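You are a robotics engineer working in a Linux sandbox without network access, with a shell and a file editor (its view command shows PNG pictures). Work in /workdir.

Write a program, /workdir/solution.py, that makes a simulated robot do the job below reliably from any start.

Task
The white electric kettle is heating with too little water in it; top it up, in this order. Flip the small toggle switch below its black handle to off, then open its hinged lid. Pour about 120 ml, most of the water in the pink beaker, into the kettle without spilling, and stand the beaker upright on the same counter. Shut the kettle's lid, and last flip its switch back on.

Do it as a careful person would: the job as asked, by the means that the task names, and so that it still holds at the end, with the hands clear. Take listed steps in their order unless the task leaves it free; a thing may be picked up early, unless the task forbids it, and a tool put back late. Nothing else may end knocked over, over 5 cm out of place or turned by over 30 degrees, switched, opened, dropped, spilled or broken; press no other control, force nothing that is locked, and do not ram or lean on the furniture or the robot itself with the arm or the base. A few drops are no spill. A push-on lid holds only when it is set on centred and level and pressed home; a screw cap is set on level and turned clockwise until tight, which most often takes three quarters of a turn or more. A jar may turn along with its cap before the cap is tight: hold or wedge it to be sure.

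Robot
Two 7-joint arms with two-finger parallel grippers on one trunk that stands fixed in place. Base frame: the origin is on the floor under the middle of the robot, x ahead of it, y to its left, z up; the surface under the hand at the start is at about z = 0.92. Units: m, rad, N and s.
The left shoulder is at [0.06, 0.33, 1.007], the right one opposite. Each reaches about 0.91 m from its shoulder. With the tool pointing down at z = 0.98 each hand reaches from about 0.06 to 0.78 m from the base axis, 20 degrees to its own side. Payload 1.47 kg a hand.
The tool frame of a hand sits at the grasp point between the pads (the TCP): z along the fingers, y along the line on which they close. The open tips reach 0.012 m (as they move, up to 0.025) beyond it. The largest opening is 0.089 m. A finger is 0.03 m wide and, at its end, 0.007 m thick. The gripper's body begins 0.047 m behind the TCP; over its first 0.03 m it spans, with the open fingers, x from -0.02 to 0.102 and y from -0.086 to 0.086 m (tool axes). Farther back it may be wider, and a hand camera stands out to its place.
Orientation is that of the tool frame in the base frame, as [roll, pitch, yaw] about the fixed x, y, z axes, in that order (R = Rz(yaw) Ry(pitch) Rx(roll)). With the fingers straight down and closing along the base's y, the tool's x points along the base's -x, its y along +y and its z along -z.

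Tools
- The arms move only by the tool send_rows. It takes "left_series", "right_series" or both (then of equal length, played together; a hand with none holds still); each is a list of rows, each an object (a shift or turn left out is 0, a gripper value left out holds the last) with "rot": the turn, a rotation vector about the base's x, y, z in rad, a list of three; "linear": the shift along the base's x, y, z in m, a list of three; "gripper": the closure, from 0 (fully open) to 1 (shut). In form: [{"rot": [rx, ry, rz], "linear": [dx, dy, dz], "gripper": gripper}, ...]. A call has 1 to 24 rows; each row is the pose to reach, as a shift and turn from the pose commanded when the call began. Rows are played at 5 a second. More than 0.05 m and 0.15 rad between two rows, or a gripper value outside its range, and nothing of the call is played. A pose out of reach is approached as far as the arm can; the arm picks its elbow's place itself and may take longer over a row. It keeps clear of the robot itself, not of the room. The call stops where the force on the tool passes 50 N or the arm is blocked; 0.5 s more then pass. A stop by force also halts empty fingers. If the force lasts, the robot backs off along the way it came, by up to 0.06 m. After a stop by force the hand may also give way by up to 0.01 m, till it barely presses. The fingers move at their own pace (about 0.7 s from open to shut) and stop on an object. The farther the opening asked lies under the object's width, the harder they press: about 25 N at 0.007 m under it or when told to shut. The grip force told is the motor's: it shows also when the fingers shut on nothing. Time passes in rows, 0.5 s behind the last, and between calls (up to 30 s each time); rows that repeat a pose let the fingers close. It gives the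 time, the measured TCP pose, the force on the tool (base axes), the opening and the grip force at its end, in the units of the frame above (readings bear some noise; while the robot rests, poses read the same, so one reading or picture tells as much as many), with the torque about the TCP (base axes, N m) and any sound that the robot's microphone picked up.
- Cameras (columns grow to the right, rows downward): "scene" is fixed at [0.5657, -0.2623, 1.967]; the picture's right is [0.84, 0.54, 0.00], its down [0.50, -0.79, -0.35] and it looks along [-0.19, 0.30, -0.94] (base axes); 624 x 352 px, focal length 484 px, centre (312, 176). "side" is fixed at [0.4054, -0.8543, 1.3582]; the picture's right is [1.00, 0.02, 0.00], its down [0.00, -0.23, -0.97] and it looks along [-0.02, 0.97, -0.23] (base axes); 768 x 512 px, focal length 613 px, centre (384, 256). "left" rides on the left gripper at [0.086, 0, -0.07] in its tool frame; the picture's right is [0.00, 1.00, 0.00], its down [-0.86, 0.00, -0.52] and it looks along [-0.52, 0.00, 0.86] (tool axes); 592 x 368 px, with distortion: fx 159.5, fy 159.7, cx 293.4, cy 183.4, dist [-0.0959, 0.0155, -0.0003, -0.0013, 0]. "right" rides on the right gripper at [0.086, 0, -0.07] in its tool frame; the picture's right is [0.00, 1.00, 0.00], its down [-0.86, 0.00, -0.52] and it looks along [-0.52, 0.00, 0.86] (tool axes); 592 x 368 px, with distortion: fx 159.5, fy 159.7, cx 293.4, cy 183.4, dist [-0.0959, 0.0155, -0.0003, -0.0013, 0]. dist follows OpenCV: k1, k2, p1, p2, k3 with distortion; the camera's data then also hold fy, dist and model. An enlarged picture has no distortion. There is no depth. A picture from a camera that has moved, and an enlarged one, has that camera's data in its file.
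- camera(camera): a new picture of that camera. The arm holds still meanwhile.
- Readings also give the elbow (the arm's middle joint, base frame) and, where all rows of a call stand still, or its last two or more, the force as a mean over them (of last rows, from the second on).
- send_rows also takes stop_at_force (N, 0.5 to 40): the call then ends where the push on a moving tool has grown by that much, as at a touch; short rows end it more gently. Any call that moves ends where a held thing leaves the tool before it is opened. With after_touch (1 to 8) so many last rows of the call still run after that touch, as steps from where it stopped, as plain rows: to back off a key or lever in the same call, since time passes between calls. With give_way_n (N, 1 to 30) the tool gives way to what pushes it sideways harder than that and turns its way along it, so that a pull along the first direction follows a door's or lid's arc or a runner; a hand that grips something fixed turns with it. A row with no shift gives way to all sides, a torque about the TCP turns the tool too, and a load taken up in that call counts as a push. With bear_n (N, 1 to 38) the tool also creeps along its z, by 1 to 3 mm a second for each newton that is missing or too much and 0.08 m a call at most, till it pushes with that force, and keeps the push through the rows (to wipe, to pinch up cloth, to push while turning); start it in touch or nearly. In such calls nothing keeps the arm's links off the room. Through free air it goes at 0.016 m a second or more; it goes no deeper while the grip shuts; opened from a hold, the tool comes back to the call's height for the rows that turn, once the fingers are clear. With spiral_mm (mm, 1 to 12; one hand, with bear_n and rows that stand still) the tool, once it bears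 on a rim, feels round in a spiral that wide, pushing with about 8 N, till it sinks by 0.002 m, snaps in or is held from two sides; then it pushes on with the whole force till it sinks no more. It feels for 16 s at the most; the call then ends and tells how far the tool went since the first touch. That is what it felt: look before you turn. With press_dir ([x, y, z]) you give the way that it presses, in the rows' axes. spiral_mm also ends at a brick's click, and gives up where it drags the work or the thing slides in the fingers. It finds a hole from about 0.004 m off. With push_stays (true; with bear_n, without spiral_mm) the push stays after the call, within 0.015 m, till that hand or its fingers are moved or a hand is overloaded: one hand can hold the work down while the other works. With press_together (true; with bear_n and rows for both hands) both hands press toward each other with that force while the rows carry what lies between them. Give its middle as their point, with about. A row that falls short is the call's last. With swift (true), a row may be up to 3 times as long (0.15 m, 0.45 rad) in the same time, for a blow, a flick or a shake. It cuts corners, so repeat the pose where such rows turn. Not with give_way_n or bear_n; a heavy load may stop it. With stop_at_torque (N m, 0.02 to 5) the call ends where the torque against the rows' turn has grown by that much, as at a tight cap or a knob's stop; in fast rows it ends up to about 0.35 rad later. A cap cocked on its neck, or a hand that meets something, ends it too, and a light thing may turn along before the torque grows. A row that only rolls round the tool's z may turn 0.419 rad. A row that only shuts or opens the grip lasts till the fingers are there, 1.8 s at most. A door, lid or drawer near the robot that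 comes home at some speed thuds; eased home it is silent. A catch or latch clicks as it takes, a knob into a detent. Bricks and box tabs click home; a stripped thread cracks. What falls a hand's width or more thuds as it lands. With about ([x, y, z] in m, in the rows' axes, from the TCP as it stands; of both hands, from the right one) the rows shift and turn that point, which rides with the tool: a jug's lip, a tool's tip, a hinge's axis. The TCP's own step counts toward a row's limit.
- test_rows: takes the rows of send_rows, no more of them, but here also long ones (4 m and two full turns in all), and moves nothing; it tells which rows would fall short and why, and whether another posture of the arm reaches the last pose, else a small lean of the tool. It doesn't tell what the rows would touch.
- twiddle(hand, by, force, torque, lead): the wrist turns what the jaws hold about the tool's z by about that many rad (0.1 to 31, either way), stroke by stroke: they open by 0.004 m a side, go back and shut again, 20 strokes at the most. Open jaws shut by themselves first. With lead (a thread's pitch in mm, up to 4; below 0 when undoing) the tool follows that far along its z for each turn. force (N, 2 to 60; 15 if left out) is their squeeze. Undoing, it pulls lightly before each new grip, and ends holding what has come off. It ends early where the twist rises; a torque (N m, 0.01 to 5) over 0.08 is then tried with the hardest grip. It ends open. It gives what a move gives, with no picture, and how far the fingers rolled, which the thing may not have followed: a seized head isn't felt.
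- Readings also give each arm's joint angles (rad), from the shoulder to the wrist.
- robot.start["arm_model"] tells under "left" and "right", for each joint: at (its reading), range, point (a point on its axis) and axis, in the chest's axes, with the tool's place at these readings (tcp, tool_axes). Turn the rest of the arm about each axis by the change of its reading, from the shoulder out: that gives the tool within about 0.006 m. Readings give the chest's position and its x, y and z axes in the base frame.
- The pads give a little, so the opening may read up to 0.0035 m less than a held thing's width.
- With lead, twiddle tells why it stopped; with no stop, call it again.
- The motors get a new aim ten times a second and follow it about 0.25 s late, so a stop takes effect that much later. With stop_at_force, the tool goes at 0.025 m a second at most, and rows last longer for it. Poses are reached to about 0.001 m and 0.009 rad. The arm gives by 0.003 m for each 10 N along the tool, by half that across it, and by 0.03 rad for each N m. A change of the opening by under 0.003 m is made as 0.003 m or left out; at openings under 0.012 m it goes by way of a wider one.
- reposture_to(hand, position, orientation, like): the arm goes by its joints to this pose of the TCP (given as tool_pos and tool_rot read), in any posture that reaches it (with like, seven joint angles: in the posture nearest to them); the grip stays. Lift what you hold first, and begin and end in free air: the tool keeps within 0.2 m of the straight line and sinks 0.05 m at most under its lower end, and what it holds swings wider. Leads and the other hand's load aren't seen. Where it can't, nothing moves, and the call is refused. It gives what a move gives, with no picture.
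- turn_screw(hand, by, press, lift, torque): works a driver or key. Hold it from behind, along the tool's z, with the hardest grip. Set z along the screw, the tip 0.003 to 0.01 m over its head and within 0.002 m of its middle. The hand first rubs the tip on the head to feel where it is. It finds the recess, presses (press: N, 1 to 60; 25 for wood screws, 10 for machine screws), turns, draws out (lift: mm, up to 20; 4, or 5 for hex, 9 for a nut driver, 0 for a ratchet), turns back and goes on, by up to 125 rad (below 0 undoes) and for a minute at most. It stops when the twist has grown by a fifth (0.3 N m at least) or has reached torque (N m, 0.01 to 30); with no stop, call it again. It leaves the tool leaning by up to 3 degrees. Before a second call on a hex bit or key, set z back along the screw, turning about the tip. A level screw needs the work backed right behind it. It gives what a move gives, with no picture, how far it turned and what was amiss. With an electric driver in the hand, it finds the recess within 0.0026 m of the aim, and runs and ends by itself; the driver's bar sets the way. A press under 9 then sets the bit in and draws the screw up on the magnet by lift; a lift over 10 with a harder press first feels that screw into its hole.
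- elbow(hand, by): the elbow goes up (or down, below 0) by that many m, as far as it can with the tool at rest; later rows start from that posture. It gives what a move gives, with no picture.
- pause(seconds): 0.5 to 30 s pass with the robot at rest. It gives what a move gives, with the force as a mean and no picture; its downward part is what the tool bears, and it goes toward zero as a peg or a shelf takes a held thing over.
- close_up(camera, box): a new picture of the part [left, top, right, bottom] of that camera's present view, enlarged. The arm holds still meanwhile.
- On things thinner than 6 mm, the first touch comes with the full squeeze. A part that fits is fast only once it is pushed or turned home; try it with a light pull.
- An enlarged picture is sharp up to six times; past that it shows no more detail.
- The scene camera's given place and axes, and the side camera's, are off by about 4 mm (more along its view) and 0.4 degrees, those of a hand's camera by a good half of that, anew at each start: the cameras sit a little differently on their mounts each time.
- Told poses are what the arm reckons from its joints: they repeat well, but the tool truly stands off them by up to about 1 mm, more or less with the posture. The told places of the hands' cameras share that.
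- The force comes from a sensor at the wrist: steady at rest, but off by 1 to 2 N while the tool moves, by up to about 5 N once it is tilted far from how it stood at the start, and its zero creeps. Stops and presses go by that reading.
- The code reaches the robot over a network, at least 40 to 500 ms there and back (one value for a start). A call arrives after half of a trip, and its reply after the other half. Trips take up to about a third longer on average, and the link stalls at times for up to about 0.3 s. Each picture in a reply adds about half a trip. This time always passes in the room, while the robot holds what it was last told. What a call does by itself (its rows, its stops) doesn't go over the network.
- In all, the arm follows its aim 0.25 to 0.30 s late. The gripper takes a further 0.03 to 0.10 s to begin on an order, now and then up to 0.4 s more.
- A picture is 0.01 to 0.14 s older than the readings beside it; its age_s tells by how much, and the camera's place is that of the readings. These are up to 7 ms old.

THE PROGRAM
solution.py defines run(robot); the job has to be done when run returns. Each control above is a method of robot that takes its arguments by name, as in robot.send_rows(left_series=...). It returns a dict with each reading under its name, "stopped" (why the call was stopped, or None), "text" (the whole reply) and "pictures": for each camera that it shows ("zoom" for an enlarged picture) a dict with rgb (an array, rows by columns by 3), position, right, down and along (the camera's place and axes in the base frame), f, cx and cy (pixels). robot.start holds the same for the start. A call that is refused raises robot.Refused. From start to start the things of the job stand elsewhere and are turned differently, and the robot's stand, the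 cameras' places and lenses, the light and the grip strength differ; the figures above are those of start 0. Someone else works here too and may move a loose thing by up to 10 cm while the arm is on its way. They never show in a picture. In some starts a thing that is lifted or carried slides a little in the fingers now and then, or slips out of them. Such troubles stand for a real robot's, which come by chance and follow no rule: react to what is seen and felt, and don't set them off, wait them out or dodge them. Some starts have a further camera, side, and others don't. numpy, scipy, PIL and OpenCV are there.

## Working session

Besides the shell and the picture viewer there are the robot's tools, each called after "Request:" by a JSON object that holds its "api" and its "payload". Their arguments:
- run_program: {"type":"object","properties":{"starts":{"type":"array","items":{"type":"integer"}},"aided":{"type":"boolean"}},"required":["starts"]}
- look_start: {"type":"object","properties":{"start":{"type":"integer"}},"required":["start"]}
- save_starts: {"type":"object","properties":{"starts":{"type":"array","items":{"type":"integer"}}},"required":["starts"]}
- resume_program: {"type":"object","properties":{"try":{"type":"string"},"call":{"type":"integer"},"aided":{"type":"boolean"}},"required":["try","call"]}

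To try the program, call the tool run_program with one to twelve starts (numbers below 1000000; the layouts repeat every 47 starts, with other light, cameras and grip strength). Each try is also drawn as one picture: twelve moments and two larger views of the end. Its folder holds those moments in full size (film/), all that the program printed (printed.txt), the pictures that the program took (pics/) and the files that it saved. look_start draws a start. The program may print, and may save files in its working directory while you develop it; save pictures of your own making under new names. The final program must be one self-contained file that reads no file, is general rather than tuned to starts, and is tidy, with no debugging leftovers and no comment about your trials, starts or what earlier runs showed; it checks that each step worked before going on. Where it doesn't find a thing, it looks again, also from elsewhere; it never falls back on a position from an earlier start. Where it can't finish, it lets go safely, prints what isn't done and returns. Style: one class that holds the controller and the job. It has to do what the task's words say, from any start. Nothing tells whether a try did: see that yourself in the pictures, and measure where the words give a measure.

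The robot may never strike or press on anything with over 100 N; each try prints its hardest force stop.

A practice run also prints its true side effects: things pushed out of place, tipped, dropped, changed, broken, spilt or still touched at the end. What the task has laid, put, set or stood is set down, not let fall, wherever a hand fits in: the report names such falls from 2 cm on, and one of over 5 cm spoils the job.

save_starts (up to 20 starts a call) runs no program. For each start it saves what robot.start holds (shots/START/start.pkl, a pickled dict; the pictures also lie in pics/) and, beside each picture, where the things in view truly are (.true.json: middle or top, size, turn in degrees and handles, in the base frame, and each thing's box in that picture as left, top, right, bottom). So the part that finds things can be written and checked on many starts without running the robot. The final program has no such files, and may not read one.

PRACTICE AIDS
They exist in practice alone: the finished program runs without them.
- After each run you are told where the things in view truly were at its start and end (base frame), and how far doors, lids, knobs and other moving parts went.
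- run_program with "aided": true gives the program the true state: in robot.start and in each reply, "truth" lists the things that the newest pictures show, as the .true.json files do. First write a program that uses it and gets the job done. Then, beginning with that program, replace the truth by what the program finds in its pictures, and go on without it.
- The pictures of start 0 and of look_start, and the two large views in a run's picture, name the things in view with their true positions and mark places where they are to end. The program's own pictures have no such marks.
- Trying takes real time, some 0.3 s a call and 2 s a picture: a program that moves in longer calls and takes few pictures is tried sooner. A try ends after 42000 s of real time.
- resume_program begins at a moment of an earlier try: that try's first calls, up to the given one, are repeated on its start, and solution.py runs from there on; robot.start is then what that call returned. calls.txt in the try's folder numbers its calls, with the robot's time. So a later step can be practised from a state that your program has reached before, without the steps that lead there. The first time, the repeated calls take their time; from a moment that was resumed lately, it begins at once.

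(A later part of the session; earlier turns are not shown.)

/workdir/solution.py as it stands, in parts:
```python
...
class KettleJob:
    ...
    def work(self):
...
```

```bash
cd /workdir; cat src/30_vision.py src/35_kettle.py
```

```text
    # ------------------------------------------------------------------ pictures

    @staticmethod
    def colours(view, blur):
        """Logarithms of red, green and blue."""
        return np.log(cv2.GaussianBlur(view["rgb"].astype(np.float32), (0, 0), blur) + 6)

    def load_camera(self, name, view):
        """A camera's data with its colour cast; those of a hand's camera in the tool frame."""
        position, rotation = self.pose(name) if name in HANDS else (np.zeros(3), np.eye(3))
        colours = self.colours(view, 1.0)
        return dict(view, position=(view["position"] - position) @ rotation,
                    cast=np.median(colours - colours[..., 1:2], axis=(0, 1)), offset=np.zeros(3),
                    **{axis: np.array(view[axis]) @ rotation for axis in AXES})

    @staticmethod
    def project(view, points):
        """The pixels (column, row) at which points appear."""
        x, y, z = ((points - np.array(view["position"])) @ np.array(view[axis]) for axis in AXES)
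        x, y = x / np.maximum(z, 1e-3), y / np.maximum(z, 1e-3)
        k1, k2 = view.get("dist", (0, 0))[:2]
        square = x * x + y * y
        scale = view["f"] * (1 + k1 * square + k2 * square ** 2)
        return np.stack([view["cx"] + scale * x, view["cy"] + scale * y], -1)

    def sample(self, view, image, points):
        """The image's values where these points appear, NaN beyond its border."""
        pixels = self.project(view, points) - 0.5
        return ndimage.map_coordinates(image, [pixels[..., 1], pixels[..., 0]], order=1, cval=np.nan)

    def look(self, camera, point=None, half=0.0):
        """A new picture; with a point, enlarged to what lies within half of it."""
        lens = self.cameras[camera]
        position, rotation = self.pose(camera) if camera in HANDS else (np.zeros(3), np.eye(3))
        view = dict(lens, position=position + rotation @ lens["position"],
                    **{axis: rotation @ lens[axis] for axis in AXES})
        pixels = np.zeros((1, 2))
        if point is not None:
            ring = [view[axis] * side * half for axis in AXES[:2] for side in (-1, 1)]
            pixels = np.clip(self.project(view, point + np.array(ring)), 0, view["rgb"].shape[1::-1])
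        if np.ptp(pixels, axis=0).min() > 16:
            box = [int(edge) for edge in (*pixels.min(0), *pixels.max(0))]
            view = self.call("close_up", camera=camera, box=box)["pictures"]["zoom"]
        else:
            view = self.call("camera", camera=camera)["pictures"][camera]
        return dict(view, cast=lens["cast"], position=view["position"] + rotation @ lens["offset"])

    def peer(self, hand, point, yaw=0.0):
        """Take the hand's camera over this point, facing about so. False if there is no way."""
        bearing = np.arctan2(*(point - self.arms[hand]["points"][1])[1::-1])
        askew = (yaw - bearing + np.pi) % (2 * np.pi) - np.pi
        options = []
        for share, pitch in itertools.product((1.0, 0.75, 0.5, 0.0), np.radians([40, 55])):
            rotation = self.aim(bearing + share * askew, pitch)
            tcp = np.array([*point[:2], COUNTER + 0.50]) - rotation @ self.cameras[hand]["position"]
            options.append(((1 - share) * abs(askew) - pitch, [(tcp, rotation)], None))
        ways = self.plan(hand, options, self.hand_balls(self.width(hand)))
        return any(self.reposture(hand, trail[0]) for _, _, trail in ways[:4])

    def search(self):
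        """Pictures of the counter from one camera after another, then from other places."""
        for camera in sorted(self.cameras, key=lambda name: (name in HANDS, name)):
            yield self.look(camera)
        for x, y in itertools.product((0.55, 0.35), (0.0, -0.25, 0.25)):
            hand = "left" if y > 0 else "right"
            view = self.peer(hand, np.array([x, y, COUNTER])) and self.look(hand)
            self.park(hand)
            if view:
                yield view

    # ------------------------------------------------------------------ seeing the beaker

    def pink_outlines(self, view):
        """For each pink patch, the lines of sight (right, down, 1) to its convex outline."""
        red, green, blue = np.moveaxis(self.colours(view, 0.7) - view["cast"], -1, 0)
        pink = np.minimum(red - green, 3 * (blue - green)) > 0.25
        rosy = (red - green > 0.25) & (blue > green)
        patches, _ = ndimage.label(cv2.morphologyEx(np.uint8(pink), cv2.MORPH_CLOSE, np.ones((3, 3))))
        lens = np.array([[view["f"], 0, view["cx"]], [0, view["f"], view["cy"]], [0, 0, 1]])
        sizes = np.bincount(patches.ravel())
        for label in [label for label in np.argsort(-sizes) if label and sizes[label] > 30][:6]:
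            patch = patches == label
            bright = rosy & (red > np.percentile(red[patch], 85) - 0.75)  # not its gleam on the fingers
            parts, _ = ndimage.label(bright, np.ones((3, 3)))
            shares = np.bincount(parts[patch & bright], minlength=2)
            pixels = np.argwhere(np.isin(parts, np.flatnonzero(shares > 0.1 * shares.max())))
            if len(pixels) > 20:
                hull = cv2.convexHull(np.float32(pixels[:, ::-1] + 0.5))
                yield cv2.undistortPoints(hull, lens, np.float64(view.get("dist", np.zeros(5))))[:, 0]

    def cup_circle(self, pose, depth, radius, count=72):
        """Points round the beaker, so far under its rim."""
        ring = self.heading(np.arange(count) * 2 * np.pi / count)
        return pose[0] + (np.multiply.outer(radius, ring) - np.multiply.outer(depth, UP)[..., None, :]) @ pose[1].T

    def fit_cup(self, view, outline, pose_of, start, spread):
        """Fit the beaker's pose, given by pose_of(values), to an outline: the pose and the misfit."""
        ways = self.heading(np.arange(36) * np.pi / 18)[:, :2].T
        axes, seen = np.column_stack([view[axis] for axis in AXES]), (outline @ ways).max(0)
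        distance = (pose_of(start)[0] - view["position"]) @ axes[:, 2]

        def misses(values):
            points = self.cup_circle(pose_of(values), np.array([0, CUP_H]), np.array([CUP_R, CUP_FOOT_R]))
            local = (points.reshape(-1, 3) - view["position"]) @ axes
            return (((local[:, :2] / local[:, 2:]) @ ways).max(0) - seen) * distance

        values, pixel = start, abs(distance) / view["f"]
        for scale in 0.004, max(0.0005, pixel):
            values = least_squares(lambda v: np.append(scale * np.arctan(misses(v) / scale),
                                                       2 * pixel * (v - start) / spread), values, x_scale=spread).x
        return pose_of(values), np.percentile(abs(misses(values)), 65) / (0.0015 + pixel)

    def standing_cup(self, view):
        """Where the beaker stands upright on the counter in this picture, or None."""
        found = []
        for outline in self.pink_outlines(view):
            ray = np.column_stack([view[axis] for axis in AXES]) @ [*0.5 * (outline.min(0) + outline.max(0)), 1]
            along = (COUNTER + 0.07 - view["position"][2]) / min(ray[2], -1e-3)
            if along < 1.5:
                pose, misfit = self.fit_cup(view, outline, lambda place: self.upright(place, 0, place[2]),
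                                            (view["position"] + along * ray) * (1 - UP), [0.1, 0.1, 0.002])
                found.append((misfit + abs(pose[0][2] - COUNTER - CUP_H) / 0.03, *pose[0][:2]))
        self.dbgm = min(found, default=(9,))[0]
        return np.array([*min(found)[1:], 0]) if found and min(found)[0] < 1 else None

    def held_cup(self, hand, in_hand):
        """Look at the beaker in the hand: its pose in the tool frame, and the ml that it holds."""
        position, rotation = self.pose(hand)
        rim, turned = position + rotation @ in_hand[0], rotation @ in_hand[1]

        def pose_of(values):
            return rim + values[:3], self.turn([*values[3:], 0], 1) @ turned

        for half in 0.05, 0.06, 0.08:
            view = self.look(hand, rim, half)
            fits = [self.fit_cup(view, outline, pose_of, np.zeros(5), np.array([0.01] * 3 + [0.05] * 2))
                    for outline in self.pink_outlines(view) if np.ptp(outline, axis=0).min() > 0.4]
            pose, misfit = min(fits, key=lambda fit: fit[1], default=(None, 1))
            self.dbgm = misfit
            if misfit < 0.5:
                return (rotation.T @ (pose[0] - position), rotation.T @ pose[1]), self.water(view, pose)
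        raise self.Failed("the beaker is not seen in the hand")

    @staticmethod
    def bore(depth):
        """The beaker's inner radius so far under its rim."""
        return CUP_R - CUP_WALL + (CUP_FOOT_R - CUP_R) * depth / CUP_H

    def volume(self, level, tilt=0.0):
        """The ml under a water surface that meets the tilted beaker's axis so far under the rim."""
        depth = (np.arange(400) + 0.5) / 400 * (CUP_H - CUP_FLOOR)
        radius = self.bore(depth)
        cut = np.clip((level - depth) / (max(np.tan(tilt), 1e-3) * radius), -1, 1)
        areas = radius ** 2 * (np.arccos(cut) - cut * np.sqrt(1 - cut ** 2))
        return 1e6 * areas.mean() * (CUP_H - CUP_FLOOR)

    def water(self, view, pose):
        """The ml in the beaker, from where its pink wall turns grey."""
        red, green, _ = np.moveaxis(self.colours(view, 1.0), -1, 0)
        levels = np.arange(0.008, CUP_H - CUP_FLOOR + 0.005, 0.00025)
        ring = self.cup_circle(pose, 0.0, 1.0) - pose[0]
        depth = levels[:, None] + self.bore(levels)[:, None] * ring[:, 2] / pose[1][2, 2]
        wall = pose[0] + self.bore(depth)[..., None] * ring - depth[..., None] * pose[1][:, 2]
        facing = ring @ (view["position"] - pose[0]) < 0.012
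        greying = -ndimage.gaussian_filter1d(self.sample(view, red - green, wall[:, facing]), 4, 0, order=1)
        strength = np.nan_to_num(greying).clip(0).mean(1)
        self.dbgw = levels, strength
        return self.volume(levels[strength.argmax()])

    def find_cup(self):
        """Look for the beaker with both arms out of the way."""
        for view in self.search():
            place = self.standing_cup(view)
            if place is not None:
                self.cup = place
                return
        raise self.Failed("the beaker is not seen standing on the counter")

    def cup_stays(self, hand):
        """Look without moving whether the beaker is still about where it was."""
        for camera in sorted(self.cameras, key=lambda name: name != hand):
            place = self.standing_cup(self.look(camera))
            if place is not None:
                return np.linalg.norm(place - self.cup) < 0.025
        return True

    def free_places(self, wish):
        """Places on bare counter before the appliances and well off the switch, nearest to wish first."""
        view, cell = self.overview, 0.005
        steps = np.meshgrid(np.arange(-0.45, -0.05, cell), np.arange(-0.55, 0.2, cell), COUNTER)
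        grid = self.kettle + np.stack(steps, -1).squeeze()
        colours = self.colours(view, 1.0)
        colours[..., ::2] -= colours[..., 1:2]
        seen = np.stack([self.sample(view, plane, grid) for plane in np.moveaxis(colours, -1, 0)], -1)
        top = np.nanmedian(seen[np.linalg.norm((grid - self.kettle)[..., :2], axis=-1) < 0.3], axis=0)
        bare = (abs(seen - top) < [0.1, 0.5, 0.1]).all(-1)
        if view["cup"] is not None:
            for height in np.linspace(0, CUP_H, 4):
                share = height / (view["position"][2] - COUNTER)
                behind = grid + share * (view["position"] - grid) - view["cup"]
                bare |= np.linalg.norm(behind[..., :2], axis=-1) < CUP_R + 0.012
        room = cell * ndimage.distance_transform_edt(~ndimage.binary_opening(~bare, np.ones((3, 3))))
        self.dbgr = room
        to_switch = np.linalg.norm((grid - self.on_switch(PADDLE_OUT, 0, 0, 0))[..., :2], axis=-1)
        good = (room > 0.065) & (to_switch > 0.2) & (abs(self.kettle[0] - 0.26 - grid[..., 0]) < 0.045)
        places = []
        for place in sorted(grid[good] * (1 - UP), key=lambda place: np.linalg.norm(place - wish)):
            if all(np.linalg.norm(place - other) > 0.04 for other in places):
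                places.append(place)
        return places[:4]

    # ------------------------------------------------------------------ seeing the kettle

    @classmethod
    def kettle_edges(cls):
        """Per dark part, in the kettle's frame: points on its edges, and the way to their dark side."""
        ring = cls.heading(np.radians(np.arange(5, 360, 10)))
        arc = ring[(ring[:, 0] < 0.7) & (ring[:, 0] > -0.93)]
        out, side = cls.heading(SWITCH_BEARING + np.radians([0, 90]))
        x, y, _ = np.eye(3)

        def lines(*edges):
            return (np.vstack([np.linspace(a, b, 5) for a, b, _ in edges]),
                    np.repeat([way for _, _, way in edges], 5, axis=0))

        near, far = (PIVOT_R * out + PIVOT_Z * UP + size * out for size in (PADDLE_IN + 0.006, PADDLE_OUT))
        half = PADDLE_HALF * side
        handle = np.array([(-0.075, 0, -0.02), (-0.105, 0, -0.024), (-0.122, 0, -0.05)]) + RIM_Z * UP
        lid, hinge = LID_R * arc + (LID_Z - 0.001) * UP, HINGE_AHEAD * x + LID_Z * UP
        front, lifted = arc[:, 0] > -0.6, cls.turn(-y, LID_OPEN)
        return {"lid": (lid, -arc),
                "open lid": (hinge + (lid[front] - hinge) @ lifted.T, -arc[front] @ lifted.T),
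                "foot": (FOOT_R * ring + BASE_Z * UP, ring),
                "base": ((BASE_R - 0.0015) * ring + (BASE_Z - 0.008) * UP, -ring),
                "handle": lines(*[(a + s * 0.012 * y, b + s * 0.012 * y, -s * y)
                                  for a, b in zip(handle, handle[1:]) for s in (-1, 1)]),
                "paddle": lines((near + half, far + half - 0.003 * out, -side),
                                (near - half, far - half - 0.003 * out, side),
                                (far - 0.7 * half, far + 0.7 * half, -out))}

    def contrasts(self, view, shade, places, reach, parts, throw=0.0):
        """How well each part's edges show, for kettles at these places (x, y, z, yaw)."""
        turns = Rotation.from_rotvec(places[:, 3:] * UP).as_matrix()
        eye = ((view["position"] - places[:, :3])[:, None] @ turns)
        scores = []
        for part in parts:
            points, dark = self.edges[part]
            if part == "paddle":
                out = self.heading(SWITCH_BEARING)
                pivot, turn = PIVOT_R * out + PIVOT_Z * UP, self.turn(np.cross(UP, out), throw)
                points = pivot + (points - pivot) @ turn.T
            seen = np.ones((len(places), len(points)), bool)
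            for height in np.linspace(BASE_Z + 0.02, RIM_Z, 3) if part in ("foot", "base", "paddle") else []:
                ray = points + (eye - points) * ((height - points[:, 2]) / (eye[..., 2] - points[:, 2]))[..., None]
                seen &= np.hypot(ray[..., 0], ray[..., 1]) > np.interp(height, [BASE_Z, RIM_Z], [FOOT_R, RIM_R])
            light, black = (self.sample(view, shade, places[:, None, :3] + (points + step * dark) @ turns.transpose(0, 2, 1))
                            for step in (-reach, reach))
            scores.append((np.nan_to_num(np.tanh(1.3 * (light - black))) * seen).sum(1) / np.maximum(seen.sum(1), 15))
        return np.array(scores)

    def shade(self, view, blur):
        """Logarithm of the brightness, blurred by so many m at the kettle's distance."""
        return self.colours(view, max(0.6, blur * view["f"] / (view["position"][2] - COUNTER - 0.1))).mean(-1)

    def fit_kettle(self, view, place, reaches, parts, throw):
        """The place (x, y, z, yaw) near the given one that fits best, and each part's contrast."""
        scale = np.array([1, 1, 1, 10])
        for reach in reaches:
            shade = self.shade(view, 0.5 * reach)
            for step in np.repeat([0.6 * reach, 0.25 * reach, 0.1 * reach], 4):
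                places = place + step * scale * np.array(list(itertools.product((0, -1, 1), repeat=4)))
                scores = self.contrasts(view, shade, places, reach, parts, throw)
                best = np.argmax(scores.mean(0) - (places[:, 2] / 0.07) ** 2)
                place = places[best]
        return place, dict(zip(parts, scores[:, best]))

    def spot_kettle(self, view):
        """The place (x, y, z, yaw) of the shut kettle anywhere in this picture, or None."""
        shade, parts = self.shade(view, 0.003), SHUT_PARTS
        grid = np.stack(np.meshgrid(np.arange(0.3, 0.95, 0.006), np.arange(-0.5, 0.5, 0.006), 0, 0), -1).squeeze()
        score = self.contrasts(view, shade, grid.reshape(-1, 4), 0.006, parts[:3]).mean(0).reshape(grid.shape[:2])
        peaks = np.argwhere(score == ndimage.maximum_filter(score, 7))
        fits = []
        for peak in sorted(map(tuple, peaks), key=lambda peak: -score[peak])[:3]:
            place, _ = self.fit_kettle(view, grid[peak], [0.005], parts[:3], SWITCH_THROW)
            places = place + np.outer(np.radians(range(0, 360, 2)), [0, 0, 0, 1])
            best = self.contrasts(view, shade, places, 0.005, parts[3:], SWITCH_THROW).min(0).argmax()
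            fits.append(self.fit_kettle(view, places[best], [0.005], parts, SWITCH_THROW))
        self.dbgk = sorted(fits, key=lambda fit: -sum(fit[1].values()))
        place, scores = max(fits, key=lambda fit: sum(fit[1].values()))
        return place if min(scores.values()) > 0.12 and np.mean(list(scores.values())) > 0.36 else None

    def read_kettle(self, view):
        """From close above: the kettle's place, the lid's angle and whether the lamp is lit, or None."""
        lower = ["foot", "base", "paddle"]
        start = np.array([*self.kettle, self.kettle_yaw])
        place, _ = self.fit_kettle(view, start, [0.008, 0.004], lower + ["handle"], SWITCH_THROW / 2)
        along, across = np.meshgrid(*[np.linspace(-0.008, 0.008, 17)] * 2)
        out, side = self.heading(place[3] + SWITCH_BEARING + np.radians([0, 90]))
        lamp = (place[:3] + PIVOT_Z * UP + np.multiply.outer(PIVOT_R + LAMP_AT + along, out)
                + np.multiply.outer(across, side))
        glow = self.sample(view, self.colours(view, 1.0)[..., 2], lamp)
        lit = np.max(glow) - np.median(glow) > 0.55 and np.max(glow) > np.log(170)
        throw = SWITCH_THROW * lit
        stands = self.contrasts(view, self.shade(view, 0.002), place[None], 0.005, ["open lid"])[0, 0]
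        parts = lower if stands > 0.2 else SHUT_PARTS
        place, scores = self.fit_kettle(view, place, [0.004, 0.002], parts, throw)
        print("DBG read", np.round(place, 4), np.round(list(scores.values()), 2), "stands", round(stands, 2),
              "glow", round(np.exp(np.max(glow))), round(np.max(glow) - np.median(glow), 2))
        return (place, LID_OPEN * (stands > 0.2), lit) if min(scores.values()) > 0.25 else None

    def view_kettle(self, hand, bearing, askew):
        """Read the kettle from over its side at this bearing from the spout."""
        out = self.heading(self.kettle_yaw + bearing)
        if not self.peer(hand, self.kettle + 0.115 * out, self.kettle_yaw + bearing + np.pi + askew):
            return None
        return self.read_kettle(self.look(hand, self.kettle + 0.025 * out + (COUNTER + 0.14) * UP, 0.135))

    def measure_kettle(self):
        """Work out the kettle's place, and how each hand's camera sits, from four views."""
        rows, seen, yaws = [3 * np.eye(8)[2:] / 10], [np.zeros(6)], []
        for i, hand in enumerate(HANDS):
            for askew in np.radians([-50, 50]):
                reading = self.view_kettle(hand, SWITCH_BEARING, askew)
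                if reading:
                    place, _, self.lit = reading
                    row = np.eye(3, 8) * [1, 1, 0, 0, 0, 0, 0, 0]
                    row[:, 2 + 3 * i:5 + 3 * i] = -self.pose(hand)[1]
                    rows, seen, yaws = rows + [row], seen + [place[:3]], yaws + [place[3]]
            self.park(hand)
        if len(yaws) < 2:
            return False
        found = np.linalg.lstsq(np.vstack(rows), np.concatenate(seen), rcond=None)[0]
        self.kettle, self.kettle_yaw = np.append(found[:2], 0), np.mean(yaws)
        self.cameras["left"]["offset"], self.cameras["right"]["offset"] = found[2:5], found[5:]
        print("DBG measured", found.round(4), np.degrees(self.kettle_yaw))
        return True

    def find_kettle(self):
        for view in self.search():
            place = self.spot_kettle(view)
            if place is not None:
                self.kettle, self.kettle_yaw = place[:3] * (1 - UP), place[3]
                if self.measure_kettle():
                    return
                self.kettle = None
        raise self.Failed("the kettle is not to be seen")

    def inspect(self):
        """See anew where the kettle stands and how its lid and switch are; leave both arms parked."""
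        self.park("right")
        for bearing, hand in itertools.product(np.radians([65, 85]), HANDS):
            reading = self.view_kettle(hand, bearing, 0.0)
            self.park(hand)
            if reading:
                place, self.lid_angle, self.lit = reading
                self.kettle, self.kettle_yaw = place[:3] * (1 - UP), place[3]
                return
        raise self.Failed("the kettle is not seen standing on its base")
```

```bash
cd /workdir; cat src/40_paths.py; cat dev/d1.py
```

```text
    # ------------------------------------------------------------------ poses and paths

    def through(self, *stops):
        """A path for planning: the first pose, then (pose, steps) for each leg."""
        path = [stops[0]]
        for pose, steps in stops[1:]:
            path += self.blend(path[-1], pose, steps)
        return path

    def pinch_pose(self, askew, pitch, flipped):
        """Pads on both sides of the lowered paddle, their low corner clear of the counter."""
        rotation = self.aim(self.kettle_yaw + SWITCH_BEARING - np.pi + askew, pitch, np.pi * flipped)
        inward = np.cross(rotation[:, 1], UP) * (1 if flipped else -1)
        corner = self.on_switch(0.042, 0, 0, SWITCH_THROW) + inward * np.interp(pitch, [0.6, 1.6], [0.003, -0.018])
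        corner[2] = COUNTER + np.interp(pitch, [0.6, 1.6], [0.010, 0.018])
        low_edge = 0.015 if flipped else -0.015
        return corner - rotation @ [low_edge, 0, 0.0235], rotation

    def switch_path(self, note, on):
        """The way to the paddle, and on to where it is flipped."""
        low = self.pinch_pose(*note)
        high = self.swing(low, *self.pivot[::2], -SWITCH_THROW)
        first, last = (high, low) if on else (low, high)
        return self.through(self.backed(first, 0.06, 0.09), (self.backed(first, 0.06, 0.03), 2), (first, 3),
                            (last, 1), (self.backed(last, 0.06, 0.03), 3), (self.backed(last, 0.06, 0.09), 2))

    def knob_pose(self, yaw, pitch, angle):
        """Pads on both sides of the knob, with the lid open by angle."""
        yaw += self.kettle_yaw - np.pi / 2
        rotation = self.aim(yaw, pitch)
        corner = self.on_kettle(KNOB_AHEAD, 0, KNOB_Z - 0.012) + 0.004 * self.heading(yaw)
        return self.swing((corner - rotation @ [-0.015, 0, 0.0235], rotation), *self.hinge, angle)

    def lid_path(self, yaw, pitch):
        """The way to the knob of the shut lid, along its arc and off it, and the lid's angles on it."""
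        angles = np.linspace(0, LID_OPEN, 11)
        arc = [self.knob_pose(yaw, pitch, angle) for angle in angles]
        off = arc[-1][0] - 0.06 * self.hinge[1] - 0.025 * self.ahead + 0.03 * UP, arc[-1][1]
        path = [self.backed(arc[0], 0.06, 0.07), self.backed(arc[0], 0.06, 0.02), *arc, off]
        return path, [0, 0, *angles, LID_OPEN]

    def spout_pose(self, yaw, pitch):
        """The shut fingers laid across the tip of the spout."""
        yaw += self.kettle_yaw - np.pi / 2
        rotation = self.aim(yaw, pitch, -np.pi / 2)
        touch = self.on_kettle(SPOUT_AHEAD - 0.006, 0, RIM_Z) + 0.002 * self.heading(yaw)
        return touch - rotation @ [0, -0.007, 0.024], rotation

    @classmethod
    def cup_in_hand(cls, pitch):
        """The pose of the beaker's rim in the tool frame, for a grip pitched down so far."""
        rotation = cls.aim(0.0, pitch).T
        return np.array([0, 0, 0.008]) + 0.037 * rotation[:, 2], rotation

    @staticmethod
    def holding(cup_pose, in_hand):
        """The tool pose that gives the held beaker this pose."""
        rotation = cup_pose[1] @ in_hand[1].T
        return cup_pose[0] - rotation @ in_hand[0], rotation

    def upright(self, place, yaw, lift=0.0):
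        """The pose of the beaker's rim when it stands at place, or hangs so far over it."""
        return np.array([place[0], place[1], COUNTER + CUP_H + lift]), self.turn(UP, yaw)

    def pouring(self, yaw, toward, tilt):
        """The pose of the beaker's rim when it is tilted over the open kettle."""
        way = self.heading(yaw + toward)
        height = np.interp(np.degrees(tilt), [0, 20, 40, 60, 90], [0.112, 0.102, 0.074, 0.060, 0.055])
        lip = self.on_kettle(0.012, 0, RIM_Z + height) - 0.010 * way
        return self.swing((lip - CUP_R * way, self.turn(UP, yaw)), lip, np.cross(UP, way), tilt)

    def waiting(self, yaw):
        """The pose of the beaker's rim beside the kettle, high enough to pass over it."""
        beside = self.kettle + 0.07 * self.ahead - 0.15 * self.hinge[1]
        return self.upright(beside, yaw, self.pouring(yaw, 0, 0)[0][2] - COUNTER - CUP_H)

    @staticmethod
    def cup_balls(in_hand):
        """Balls in the tool frame that cover the held beaker."""
        ring = [(np.cos(a), np.sin(a)) for a in np.arange(10) * np.pi / 5]
        points = [((radius - 0.008) * c, (radius - 0.008) * s, -depth) for c, s in ring
                  for depth in np.linspace(0.005, CUP_H - 0.005, 6)
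                  for radius in [np.interp(depth, [0, CUP_H], [CUP_R, CUP_FOOT_R])]]
        return np.column_stack([in_hand[0] + np.array(points) @ in_hand[1].T, np.full(len(points), 0.009)])

    def grip_path(self, yaw, pitch):
        grip = self.holding(self.upright(self.cup, yaw), self.cup_in_hand(pitch))
        return [self.backed(grip, 0.07, 0.09), self.backed(grip, 0.07, 0.01), grip]

    def held_path(self, start, in_hand, *legs):
        """The tool's path on from start that takes the beaker's rim by these legs (pose, steps)."""
        return self.through(start, *[(self.holding(pose, in_hand), steps) for pose, steps in legs])[1:]

    def pour_options(self, start, yaw, in_hand):
        """The ways from the beaker's place through the pour: (cost, path, note)."""
        for pour_yaw, toward in itertools.product(np.radians([-165, -150, -135]) + self.kettle_yaw,
                                                  np.radians([-45, -60, -75])):
            legs = [(self.upright(self.cup, yaw, 0.16), 3), (self.waiting(pour_yaw), 7),
                    (self.pouring(pour_yaw, toward, 0.0), 4)]
            legs += [(self.pouring(pour_yaw, toward, tilt), 1) for tilt in np.radians(range(8, 89, 8))]
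            yield max(0.0, -1.1 - toward), self.held_path(start, in_hand, *legs), (pour_yaw, toward)

    def put_options(self, start, places, in_hand):
        """The ways from start to stand the beaker at one of the places: (cost, path, note)."""
        shoulder = self.arms[self.holder]["points"][1]
        rim, turned = start[0] + start[1] @ in_hand[0], start[1] @ in_hand[1]
        raised = np.array([*rim[:2], max(rim[2], COUNTER + CUP_H + 0.12)]), turned
        for (rank, place), askew in itertools.product(enumerate(places), np.radians([-25, 0, 25, 45])):
            yaw = np.arctan2(*(place - shoulder)[1::-1]) + askew * np.sign(shoulder[1])
            path = self.held_path(start, in_hand, (raised, 3), (self.upright(place, yaw, 0.12), 7),
                                  (self.upright(place, yaw, 0.01), 3))
            yield 0.3 * rank, path + [self.backed(path[-1], 0.07, 0.01), self.backed(path[-1], 0.07, 0.09)], (place, yaw)


class Dev(KettleJob):
    def __init__(s,robot):
        super().__init__(robot); s.T={}; s.note(robot.start); s.n=0; np.set_printoptions(suppress=True,linewidth=200)
    def note(s,o):
        for t in o.get('truth') or []: s.T[t['name']]=t
    def call(s,c,**k):
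        s.n+=1; o=super().call(c,**k); s.note(o)
        if o.get('stopped'): print(s.n,'STOP',c,o['stopped'])
        return o
    def show(s,h,tag=''):
        r=s.now; k=s.T.get('electric kettle'); x=''
        if k: x=f"K {k['centre'][:2]} {k['yaw']} {k['tilt']} lid {s.T['electric kettle lid']['now']} sw {s.T['electric kettle switch']['now']} cup {s.T['pink plastic beaker']['centre']} {s.T['pink plastic beaker']['tilt']}"
        print(s.n,h[0],tag,'t',r['time_s'],r[h+'_tool_pos'],'F',r[h+'_wrist_force'],'w',r[h+'_width'],r[h+'_grasp_force'],x)
def run(robot): Dev(robot).work()
```

```bash
cd /workdir; cat src/50_job.py
```

```text
    # ------------------------------------------------------------------ the switch

    def switch_ways(self, on):
        """The hand that gets at the paddle best, and its ways there."""
        stances = [(pitch, False) for pitch in np.radians([30, 38])] + [(np.radians(80), True)]
        notes = [(askew, *stance) for askew in np.radians([-42, -28, -14, 0, 14, 28]) for stance in stances]
        options = [(0.5 * abs(note[0]) + 0.3 * note[2], self.switch_path(note, on), note) for note in notes]
        balls = self.hand_balls(0.045)

        def ways_of(hand):
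            def gap(_, trail):  # more room is kept from the beaker than from the fixed things
                (_, _), (tool, radii) = self.body(hand, trail, balls)
                to_cup = self.outside(np.linalg.norm((tool - self.cup)[..., :2], axis=-1) - CUP_R,
                                      tool[..., 2] - COUNTER - CUP_H)
                return min(self.clearance(hand, trail, balls).min() - 0.003, (to_cup - radii).min() - 0.02)
            return self.plan(hand, options, balls, gap, count=8)

        return min(((hand, ways_of(hand)) for hand in HANDS), key=lambda found: found[1][0][0] if found[1] else 99)

    def flip(self, on):
        """Pinch the paddle and turn it about its pivot, until the lamp shows that it is flipped."""
        beyond = np.radians(2)
        for _ in range(6):
            if self.lit == on:
                return
            self.find_cup()
            hand, ways = self.switch_ways(on)
            if not ways:
                self.shift_cup()
                continue
            path = self.switch_path(self.begin(hand, ways), on)
            if not self.cup_stays(hand):
                self.park(hand)
                continue
            self.move(hand, path[2], width=0.045)
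            if self.feel_to(hand, path[5]) and self.pinch(hand, 2 * PADDLE_HALF):
                start, angle = self.pose(hand), (SWITCH_THROW + beyond) * (1 if on else -1)
                rows = [self.swing(start, *self.pivot[::2], angle * share) for share in np.linspace(0.1, 1, 10)]
                self.send(hand, rows, stop_at_force=35)
                self.show(hand, "flipped")
                self.grip(hand, 0.045)
                beyond += np.radians(3)
            self.move(hand, path[-3], step=0.012, width=0.045)
            self.move(hand, path[-1])
            self.park(hand)
            self.inspect()
        if self.lit != on:
            raise self.Failed("the switch does not flip")

    def feel_to(self, hand, pose):
        """Go slowly to the pose; False if the hand met something on the way."""
        stopped = self.send(hand, self.paced(self.pose(hand), [pose], 0.005, 0.05), stop_at_force=7)
        self.show(hand, "felt")
        return not stopped and np.linalg.norm(self.pose(hand)[0] - pose[0]) < 0.005

    def pinch(self, hand, width):
        """Close the fingers, centring them on what is between; tell whether it is about so wide."""
        self.grip(hand, width - 0.011, give_way_n=4)
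        self.show(hand, "pinched")
        return abs(self.width(hand) - width) < 0.005

    # ------------------------------------------------------------------ the lid

    def to_knob(self, shutting):
        """Bring the right hand's open fingers round the knob; give the lid's path from there, or None."""
        order = -1 if shutting else 1
        options = [(abs(yaw - 0.17), self.lid_path(yaw, pitch)[0][::order], (yaw, pitch))
                   for yaw, pitch in itertools.product(np.radians([0, 10, 20]), np.radians([25, 35]))]
        balls = self.hand_balls(0.045)

        def gap(note, trail):
            gaps, now = [], self.lid_angle
            for self.lid_angle, joints in zip(self.lid_path(*note)[1][::order], trail):
                gaps.append(self.clearance("right", joints[None], balls[balls[:, 2] < -0.03])[0])
            self.lid_angle = now
            return min(gaps)

        self.grip("right", 0.045)
        path = self.lid_path(*self.begin("right", self.plan("right", options, balls, gap)))[0][::order]
        self.move("right", path[0 if shutting else 1])
        return path, self.feel_to("right", path[1 if shutting else 2])

    def over_spout(self):
        """Bring the left hand's shut fingers just over the tip of the spout; give their pose on it."""
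        options = []
        for yaw, pitch in itertools.product(np.radians([-35, -45, -55]), np.radians([20, 30])):
            pose = self.spout_pose(yaw, pitch)
            options.append((0, [self.backed(pose, 0.05, 0.07), self.backed(pose, 0.05, 0.02), pose], pose))
        balls = self.hand_balls(0.0)
        self.grip("left", 0.0)
        pose = self.begin("left", self.plan("left", options, balls[balls[:, 2] < -0.03]))
        self.move("left", self.backed(pose, 0.05, 0.02), self.backed(pose, 0, 0.008), step=0.012)
        return pose

    def swing_lid(self, grip, first, last, step, **how):
        """Turn the held knob about the hinge between these angles from the pose grip."""
        angles = np.linspace(first, last, 1 + int(np.ceil(abs(last - first) / step)))
        start, *rows = [self.swing(grip, *self.hinge, angle) for angle in angles]
        stopped = self.send("right", rows, start, **how)
        self.show("right", "swung")
        return not stopped and abs(self.width("right") - 2 * KNOB_R) < 0.005

    def open_lid(self):
        """The left hand holds the kettle down while the right one pulls the lid out of its catch."""
        for push in 18, 26, 34:
            if self.lid_angle:
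                return
            path, there = self.to_knob(shutting=False)
            free = False
            if there:
                spout = self.over_spout()
                self.send("left", [self.pose("left")] * 12, bear_n=push, press_dir=[0, 0, -1], push_stays=True)
                self.show("left", "bears")
                if self.force("left")[2] > 0.6 * push and self.pinch("right", 2 * KNOB_R):
                    grip, idle = self.pose("right"), self.force("right")
                    self.kettle += grip[1][:, 1] * (1 - UP) * ((grip[0] - path[2][0]) @ grip[1][:, 1])
                    free = (self.swing_lid(grip, 0, 0.4, 0.025, stop_at_force=min(push + 5, 38))
                            and np.linalg.norm(self.force("right") - idle) < 9)
                    if not free:
                        self.move("right", grip, step=0.004)
                        self.grip("right", 0.045)
                self.move("left", self.backed(self.pose("left"), 0, 0.018), step=0.006)
                self.move("left", self.backed(spout, 0.08, 0.05))
            if free:
                self.lid_angle = LID_OPEN
                self.swing_lid(grip, 0.4, LID_OPEN - 0.03, 0.07)
                self.grip("right", 0.045)
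                self.move("right", path[-1], step=0.012)
            else:
                self.move("right", path[1], path[0], step=0.012, width=0.045)
            self.inspect()
        if not self.lid_angle:
            raise self.Failed("the lid does not open")

    def shut_lid(self):
        """Lead the lid down by its knob and press it home."""
        for pushes in (10, 18, 28), (22, 34), (38,):
            if not self.lid_angle:
                return
            path, there = self.to_knob(shutting=True)
            if there and self.pinch("right", 2 * KNOB_R):
                self.swing_lid(self.pose("right"), 0, 0.04 - LID_OPEN, 0.06)
                self.lid_angle = 0.0
                for push in pushes:
                    self.send("right", [self.pose("right")] * 8, bear_n=push, press_dir=[0, 0, -1])
                    self.show("right", "pressed")
                    print(self.now["text"][-300:], path[-3][0])
                    if "click" in self.now["text"]:
                        break
                self.grip("right", 0.045)
                self.move("right", path[-2], path[-1], step=0.012)
            else:
                self.move("right", path[0], step=0.012, width=0.045)
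            self.inspect()
        if self.lid_angle:
            raise self.Failed("the lid does not stay shut")

    # ------------------------------------------------------------------ the beaker

    def held_gap(self, hand, trail, in_hand):
        """Least free space along a trail with the beaker in the hand."""
        place, self.cup = self.cup, None
        balls = self.cup_balls(in_hand)
        over_counter = self.forward(hand, trail)[0][:, 2] > COUNTER + 0.11
        gaps = [self.clearance(hand, trail, self.hand_balls(SPAN if not over_counter.all() else 0.066)),
                self.clearance(hand, trail[over_counter], balls)]
        self.cup = place
        return min(gap.min(initial=1) for gap in gaps)

    def grip_ways(self, hand, onward):
        """Ways to grip the beaker from which one of onward(start, yaw, in_hand) can be followed."""
        shoulder = self.arms[hand]["points"][1]
        bearing = np.arctan2(*(self.cup - shoulder)[1::-1])
        options = []
        for askew, pitch in itertools.product(np.radians([-20, 0, 20, 40]), np.radians([25, 30])):
            yaw = bearing + askew * np.sign(shoulder[1])
            path = self.grip_path(yaw, pitch)
            options += [(cost, path + rest, (yaw, pitch, note))
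                        for cost, rest, note in onward(path[-1], yaw, self.cup_in_hand(pitch))]

        def gap(note, trail):
            return min(self.clearance(hand, trail[:3], self.hand_balls(SPAN), mind_cup=False).min(),
                       self.held_gap(hand, trail[3:], self.cup_in_hand(note[1])))

        return self.plan(hand, options, None, gap, count=6)

    def take_cup(self, hand, ways):
        """Close in on the beaker, looking at each stop, and lift it. Give the way's note, or None."""
        self.grip(hand, SPAN)
        yaw, pitch, note = self.begin(hand, ways)
        planned = self.cup
        for stop in 1, 2, None:
            place = self.standing_cup(self.look(hand, self.upright(self.cup, 0)[0] - 0.02 * UP, 0.065))
            if place is None or np.linalg.norm(place - (planned if stop else self.cup)) > (0.03 if stop else 0.008):
                self.move(hand, *self.grip_path(yaw, pitch)[{1: 0, 2: 1, None: 1}[stop]::-1], step=0.015)
                self.park(hand)
                return None
            self.cup = place
            self.move(hand, self.grip_path(yaw, pitch)[stop or 2], step=0.012)
        self.holder, self.in_hand = hand, self.cup_in_hand(pitch)
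        if not self.pinch(hand, 0.068):
            raise self.Dropped("the beaker is not between the fingers")
        self.carry(self.upright(self.cup, yaw, 0.04), step=0.008)
        self.check_cup()
        return yaw, note

    def check_grip(self):
        if self.width(self.holder) < 0.061:
            raise self.Dropped("the beaker slipped out of the fingers")

    def check_cup(self):
        """See how the beaker sits in the hand, and how much it holds."""
        self.check_grip()
        self.in_hand, self.contents = self.held_cup(self.holder, self.in_hand)
        print("DBG held", self.in_hand[0].round(4), self.in_hand[1][:, 2].round(3), self.contents, self.dbgm)

    def carry(self, *poses, step=0.02):
        """Take the rim of the held beaker through these poses."""
        try:
            self.move(self.holder, *[self.holding(pose, self.in_hand) for pose in poses], step=step, spin=0.07)
        finally:
            self.check_grip()

    def put_cup(self, places):
        """Stand the held beaker at one of these places, and draw the hand off."""
        hand, start = self.holder, self.pose(self.holder)
        ways = self.plan(hand, list(self.put_options(start, places, self.in_hand)), None,
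                         lambda _, trail: self.held_gap(hand, trail[:-2], self.in_hand), count=0)
        if not ways:
            raise self.Failed("there is no way to a free place for the beaker")
        place, yaw = ways[0][1]
        rim, turned = start[0] + start[1] @ self.in_hand[0], start[1] @ self.in_hand[1]
        self.carry((np.array([*rim[:2], max(rim[2], COUNTER + CUP_H + 0.12)]), turned),
                   self.upright(place, yaw, 0.12), self.upright(place, yaw, 0.04))
        self.check_cup()
        self.carry(self.upright(place, yaw, 0.007), step=0.008)
        low = self.holding(self.upright(place, yaw, -0.006), self.in_hand)
        self.send(hand, self.blend(self.pose(hand), low, 14), stop_at_force=3.5)
        self.show(hand, "stood")
        self.release()

    def release(self):
        hand, self.holder, self.in_hand, self.cup = self.holder, None, None, None
        self.grip(hand, SPAN)
        pose = self.pose(hand)
        self.move(hand, self.backed(pose, 0.07, 0.01), self.backed(pose, 0.07, 0.09), step=0.012)
        self.park(hand)
        self.find_cup()

    def shift_cup(self):
        """Stand the beaker where it is off the switch and within the left hand's reach."""
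        places = self.free_places(self.kettle)
        found = []
        for self.holder in HANDS:
            ways = self.grip_ways(self.holder, lambda start, _, in_hand: self.put_options(start, places[:2], in_hand))
            found += [(ways[0][0], self.holder, ways)] if ways else []
        self.holder = None
        if not found:
            raise self.Failed("the beaker can't be moved out of the way")
        try:
            if self.take_cup(*min(found)[1:]):
                self.put_cup(places)
        except self.Dropped:
            self.release()

    # ------------------------------------------------------------------ the water

    def tilt_for(self, kept):
        """The tilt at which so many ml stay in the beaker."""
        def excess(tilt):
            return self.volume(self.bore(0) * np.tan(tilt) - BRIM / np.cos(tilt), tilt) - kept
        most = np.radians(88)
        return brentq(excess, 0.1, most) if excess(most) < 0 else most

    def pour(self, yaw, toward, tilt):
        """Tilt the beaker over the kettle in one brisk go, let it run, and right it again."""
        tilts = np.linspace(0, tilt, 1 + int(np.ceil(tilt / POUR_STEP)))
        tilts = [*tilts[1:], *[tilt] * POUR_HOLD, *np.linspace(tilt, 0, 13)[1:]]
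        stopped = self.send(self.holder, [self.holding(self.pouring(yaw, toward, tilt), self.in_hand) for tilt in tilts])
        self.show(self.holder, "poured")
        if stopped:
            self.carry(self.pouring(yaw, toward, 0.0), step=0.01)

    def top_up(self):
        """Pour the wanted amount, going by the level in the beaker, and stand the beaker back."""
        home = None
        for _ in range(6):
            self.find_cup()
            home = self.cup if home is None else home
            ways = self.grip_ways("left", self.pour_options)
            if not ways:
                self.shift_cup()
                continue
            try:
                taken = self.take_cup("left", ways)
                if not taken:
                    continue
                yaw, (pour_yaw, toward) = taken
                print("DBG pour", np.degrees([yaw, pour_yaw, toward]), self.dbg[0][:2])
                self.carry(self.upright(self.cup, yaw, 0.16), self.waiting(pour_yaw))
                self.check_cup()
                self.carry(self.waiting(pour_yaw), self.pouring(pour_yaw, toward, 0.0))
                self.check_cup()
                for _ in range(3):
                    if self.poured > WANTED_ML - 10 or self.contents < 5:
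                        break
                    before = self.contents
                    self.carry(self.pouring(pour_yaw, toward, 0.0))
                    self.pour(pour_yaw, toward, self.tilt_for(before - WANTED_ML + self.poured))
                    self.check_cup()
                    self.poured += before - self.contents
                    print("DBG poured", before, self.contents, self.poured)
                self.carry(self.waiting(pour_yaw))
                self.put_cup(self.free_places(home) + [home])
            except self.Dropped:
                self.release()
            if self.poured > WANTED_ML - 10:
                return
        raise self.Failed(f"only {self.poured:.0f} ml are poured")

    # ------------------------------------------------------------------ the job

    def survey(self):
        for hand in HANDS:
            self.park(hand)
        self.find_kettle()
        self.overview = self.look("scene")
        self.overview["cup"] = self.standing_cup(self.overview)

    def let_go(self):
        """After a failure: stand the beaker down, open the fingers and draw the hands off."""
        def attempt(step, *arguments):
            try:
                step(*arguments)
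            except (self.Failed, self.robot.Refused) as why:
                print(f"While letting go: {why}.")

        if self.holder:
            attempt(self.put_cup, self.free_places(self.cup) + [self.cup])
        for hand in HANDS:
            if hand != self.holder:
                if 0.003 < self.width(hand) < 0.04:
                    attempt(self.grip, hand, 0.045)
                if self.pose(hand)[0][2] < COUNTER + 0.33:
                    attempt(self.move, hand, self.backed(self.pose(hand), 0.06, 0.05))
                attempt(self.park, hand)

    def work(self):
        steps = [("find the kettle", self.survey),
                 ("switch the kettle off", lambda: self.flip(on=False)),
                 ("open its lid", self.open_lid),
                 ("pour the water in and stand the beaker down", self.top_up),
                 ("shut the lid", self.shut_lid),
                 ("switch the kettle on", lambda: self.flip(on=True))]
        for done, (_, step) in enumerate(steps):
            try:
                step()
            except (self.Failed, self.robot.Refused) as why:
                self.let_go()
                print(f"Stopped because {why}. Not done: {'; '.join(name for name, _ in steps[done:])}.")
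                return
        print(f"Done: {self.poured:.0f} ml poured.")
```

```bash
cd /workdir; cat dev/ed.py; cat dev/off.py; cat dev/ortho.py | head -30; ls runs/014_start0 runs/014_start0/pics | head -80; grep -n "lid" runs/014_start0/printed.txt | head -5
```

```text
def edit(f,*pairs):
    s=open(f).read()
    for a,b in pairs:
        assert a in s,(f,a)
        s=s.replace(a,b,1)
    open(f,'w').write(s)
def cut(f,a,b,new):
    s=open(f).read(); i=s.index(a); k=s.index(b,i) if b else len(s)
    open(f,'w').write(s[:i]+new+s[k:])
"""offline harness"""
import pickle,json,glob,sys,time,numpy as np
def build(extra=''):
    ns={}; exec(compile(''.join(open(f).read() for f in sorted(glob.glob('/workdir/src/*.py')))+extra,'sol','exec'),ns); return ns
def truth(s):
    T={}
    for f in glob.glob(f'/workdir/shots/{s}/pics/*.true.json'):
        for t in json.load(open(f))['things']: T.setdefault(t['name'],t)
    return T
def start(s): return pickle.load(open(f'/workdir/shots/{s}/start.pkl','rb'))
STARTS=[s for s in range(47) if s!=8]
class Fake:
    class Refused(Exception): pass
    def __init__(s,n): s.start=start(n)
import json,cv2,numpy as np
def load(f):
    c={k:(np.array(v) if isinstance(v,list) else v) for k,v in json.load(open(f[:-4]+'.json')).items()}; c['rgb']=cv2.imread(f)[:,:,::-1].copy(); return c
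def proj(c,P):
    d=np.asarray(P)-c['position']; z=d@c['along']; x,y=(d@c['right'])/z,(d@c['down'])/z
    if 'dist' in c:
        k=c['dist']; r2=x*x+y*y; g=1+k[0]*r2+k[1]*r2*r2
        x,y=x*g+2*k[2]*x*y+k[3]*(r2+2*x*x),y*g+k[2]*(r2+2*y*y)+2*k[3]*x*y
    return np.stack([c['cx']+c['f']*x,c['cy']+c.get('fy',c['f'])*y],-1)
def ortho(c,o,e1,e2,half,N=600,tick=.01,gam=.6):
    a=np.linspace(-half,half,N); P=np.array(o)+a[None,:,None]*np.array(e1)+a[:,None,None]*np.array(e2)
    u=proj(c,P).astype(np.float32)-.5
    im=cv2.remap(c['rgb'][:,:,::-1],u[...,0],u[...,1],cv2.INTER_LINEAR); im=(255*(im/255.)**gam).astype(np.uint8); ov=im.copy()
    for t in np.arange(-round(half/tick),round(half/tick)+1)*tick:
        i=int(round((t+half)/(2*half)*(N-1))); col=(0,0,255) if abs(t)<1e-9 else (0,200,0)
        cv2.line(ov,(i,0),(i,N),col,1); cv2.line(ov,(0,i),(N,i),col,1)
        cv2.putText(im,f'{t*1000:.0f}',(i+1,10),0,.33,(0,255,255),1); cv2.putText(im,f'{t*1000:.0f}',(0,i-1),0,.33,(0,255,255),1)
    return cv2.addWeighted(im,.75,ov,.25,0)
runs/014_start0:
calls.txt
film
film.png
pics
printed.txt
solution.py

runs/014_start0/pics:
000_left.json
000_left.png
000_right.json
000_right.png
000_scene.json
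000_scene.png
000_side.json
000_side.png
007_scene.json
007_scene.png
009_zoom.json
009_zoom.png
011_zoom.json
011_zoom.png
017_zoom.json
017_zoom.png
020_zoom.json
020_zoom.png
023_scene.json
023_scene.png
024_scene.json
024_scene.png
027_left.json
027_left.png
028_scene.json
028_scene.png
042_zoom.json
042_zoom.png
044_scene.json
044_scene.png
049_zoom.json
049_zoom.png
051_zoom.json
051_zoom.png
054_zoom.json
054_zoom.png
058_zoom.json
058_zoom.png
062_zoom.json
062_zoom.png
064_zoom.json
064_zoom.png
070_zoom.json
070_zoom.png
076_zoom.json
076_zoom.png
085_scene.json
085_scene.png
098_zoom.json
098_zoom.png
101_scene.json
101_scene.png
104_left.json
104_left.png
105_scene.json
105_scene.png
119_zoom.json
119_zoom.png
6:26 l felt t 39.2 [0.5554, 0.007, 0.9569] F [0.0, 0.6, -0.5] w 0.0448 0.1 K [0.66, 0.037] -90.0 0 lid -0.0 sw 14.0 cup [0.362, -0.225, 0.968] 0
7:27 l pinched t 41.0 [0.5552, 0.0076, 0.957] F [-1.4, 1.7, 0.1] w 0.0259 25.4 K [0.66, 0.036] -90.0 0 lid -0.0 sw 14.0 cup [0.362, -0.225, 0.968] 0
8:28 l flipped t 43.7 [0.5569, 0.0081, 0.9693] F [0.9, 1.1, -4.2] w 0.0259 25.3 K [0.66, 0.036] -90.0 0 lid -0.0 sw -0.0 cup [0.362, -0.225, 0.968] 0
10:47 l pinched t 72.1 [0.3627, -0.2157, 0.9817] F [-1.5, 1.2, -0.2] w 0.0677 25.2 K [0.66, 0.036] -90.0 0 lid -0.0 sw 0.0 cup [0.363, -0.226, 0.968] 0
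15:57 l poured t 95.8 [0.6898, 0.1185, 1.2154] F [-1.3, 2.0, -0.3] w 0.0677 23.5 K [0.66, 0.036] -90.0 0 lid -0.0 sw 0.0 cup [0.692, 0.111, 1.201] 1
```

```bash
cd /workdir; cat > dev/d2.py <<'EOF'

import pickle
class Dev2(Dev):
    def read_kettle(s,view):
        lid=s.T['electric kettle lid']['now']
        pickle.dump(dict(view=view,kettle=s.kettle,yaw=s.kettle_yaw,T=s.T),open(f'kv{s.n:03d}.pkl','wb'))
        e=s.edges; 
        real=s.contrasts
        def fake(view,shade,places,reach,parts,throw=0.0):
            r=real(view,shade,places,reach,parts,throw)
            if parts==['open lid']:
                print('true stands',r,lid); r=r*0+(lid>30)
            return r
        s.contrasts=fake
        try: return super().read_kettle(view)
        finally: del s.contrasts
def run(robot): Dev2(robot).work()
EOF
cat src/*.py dev/d1.py dev/d2.py > solution.py
```

```text
(no output)
```

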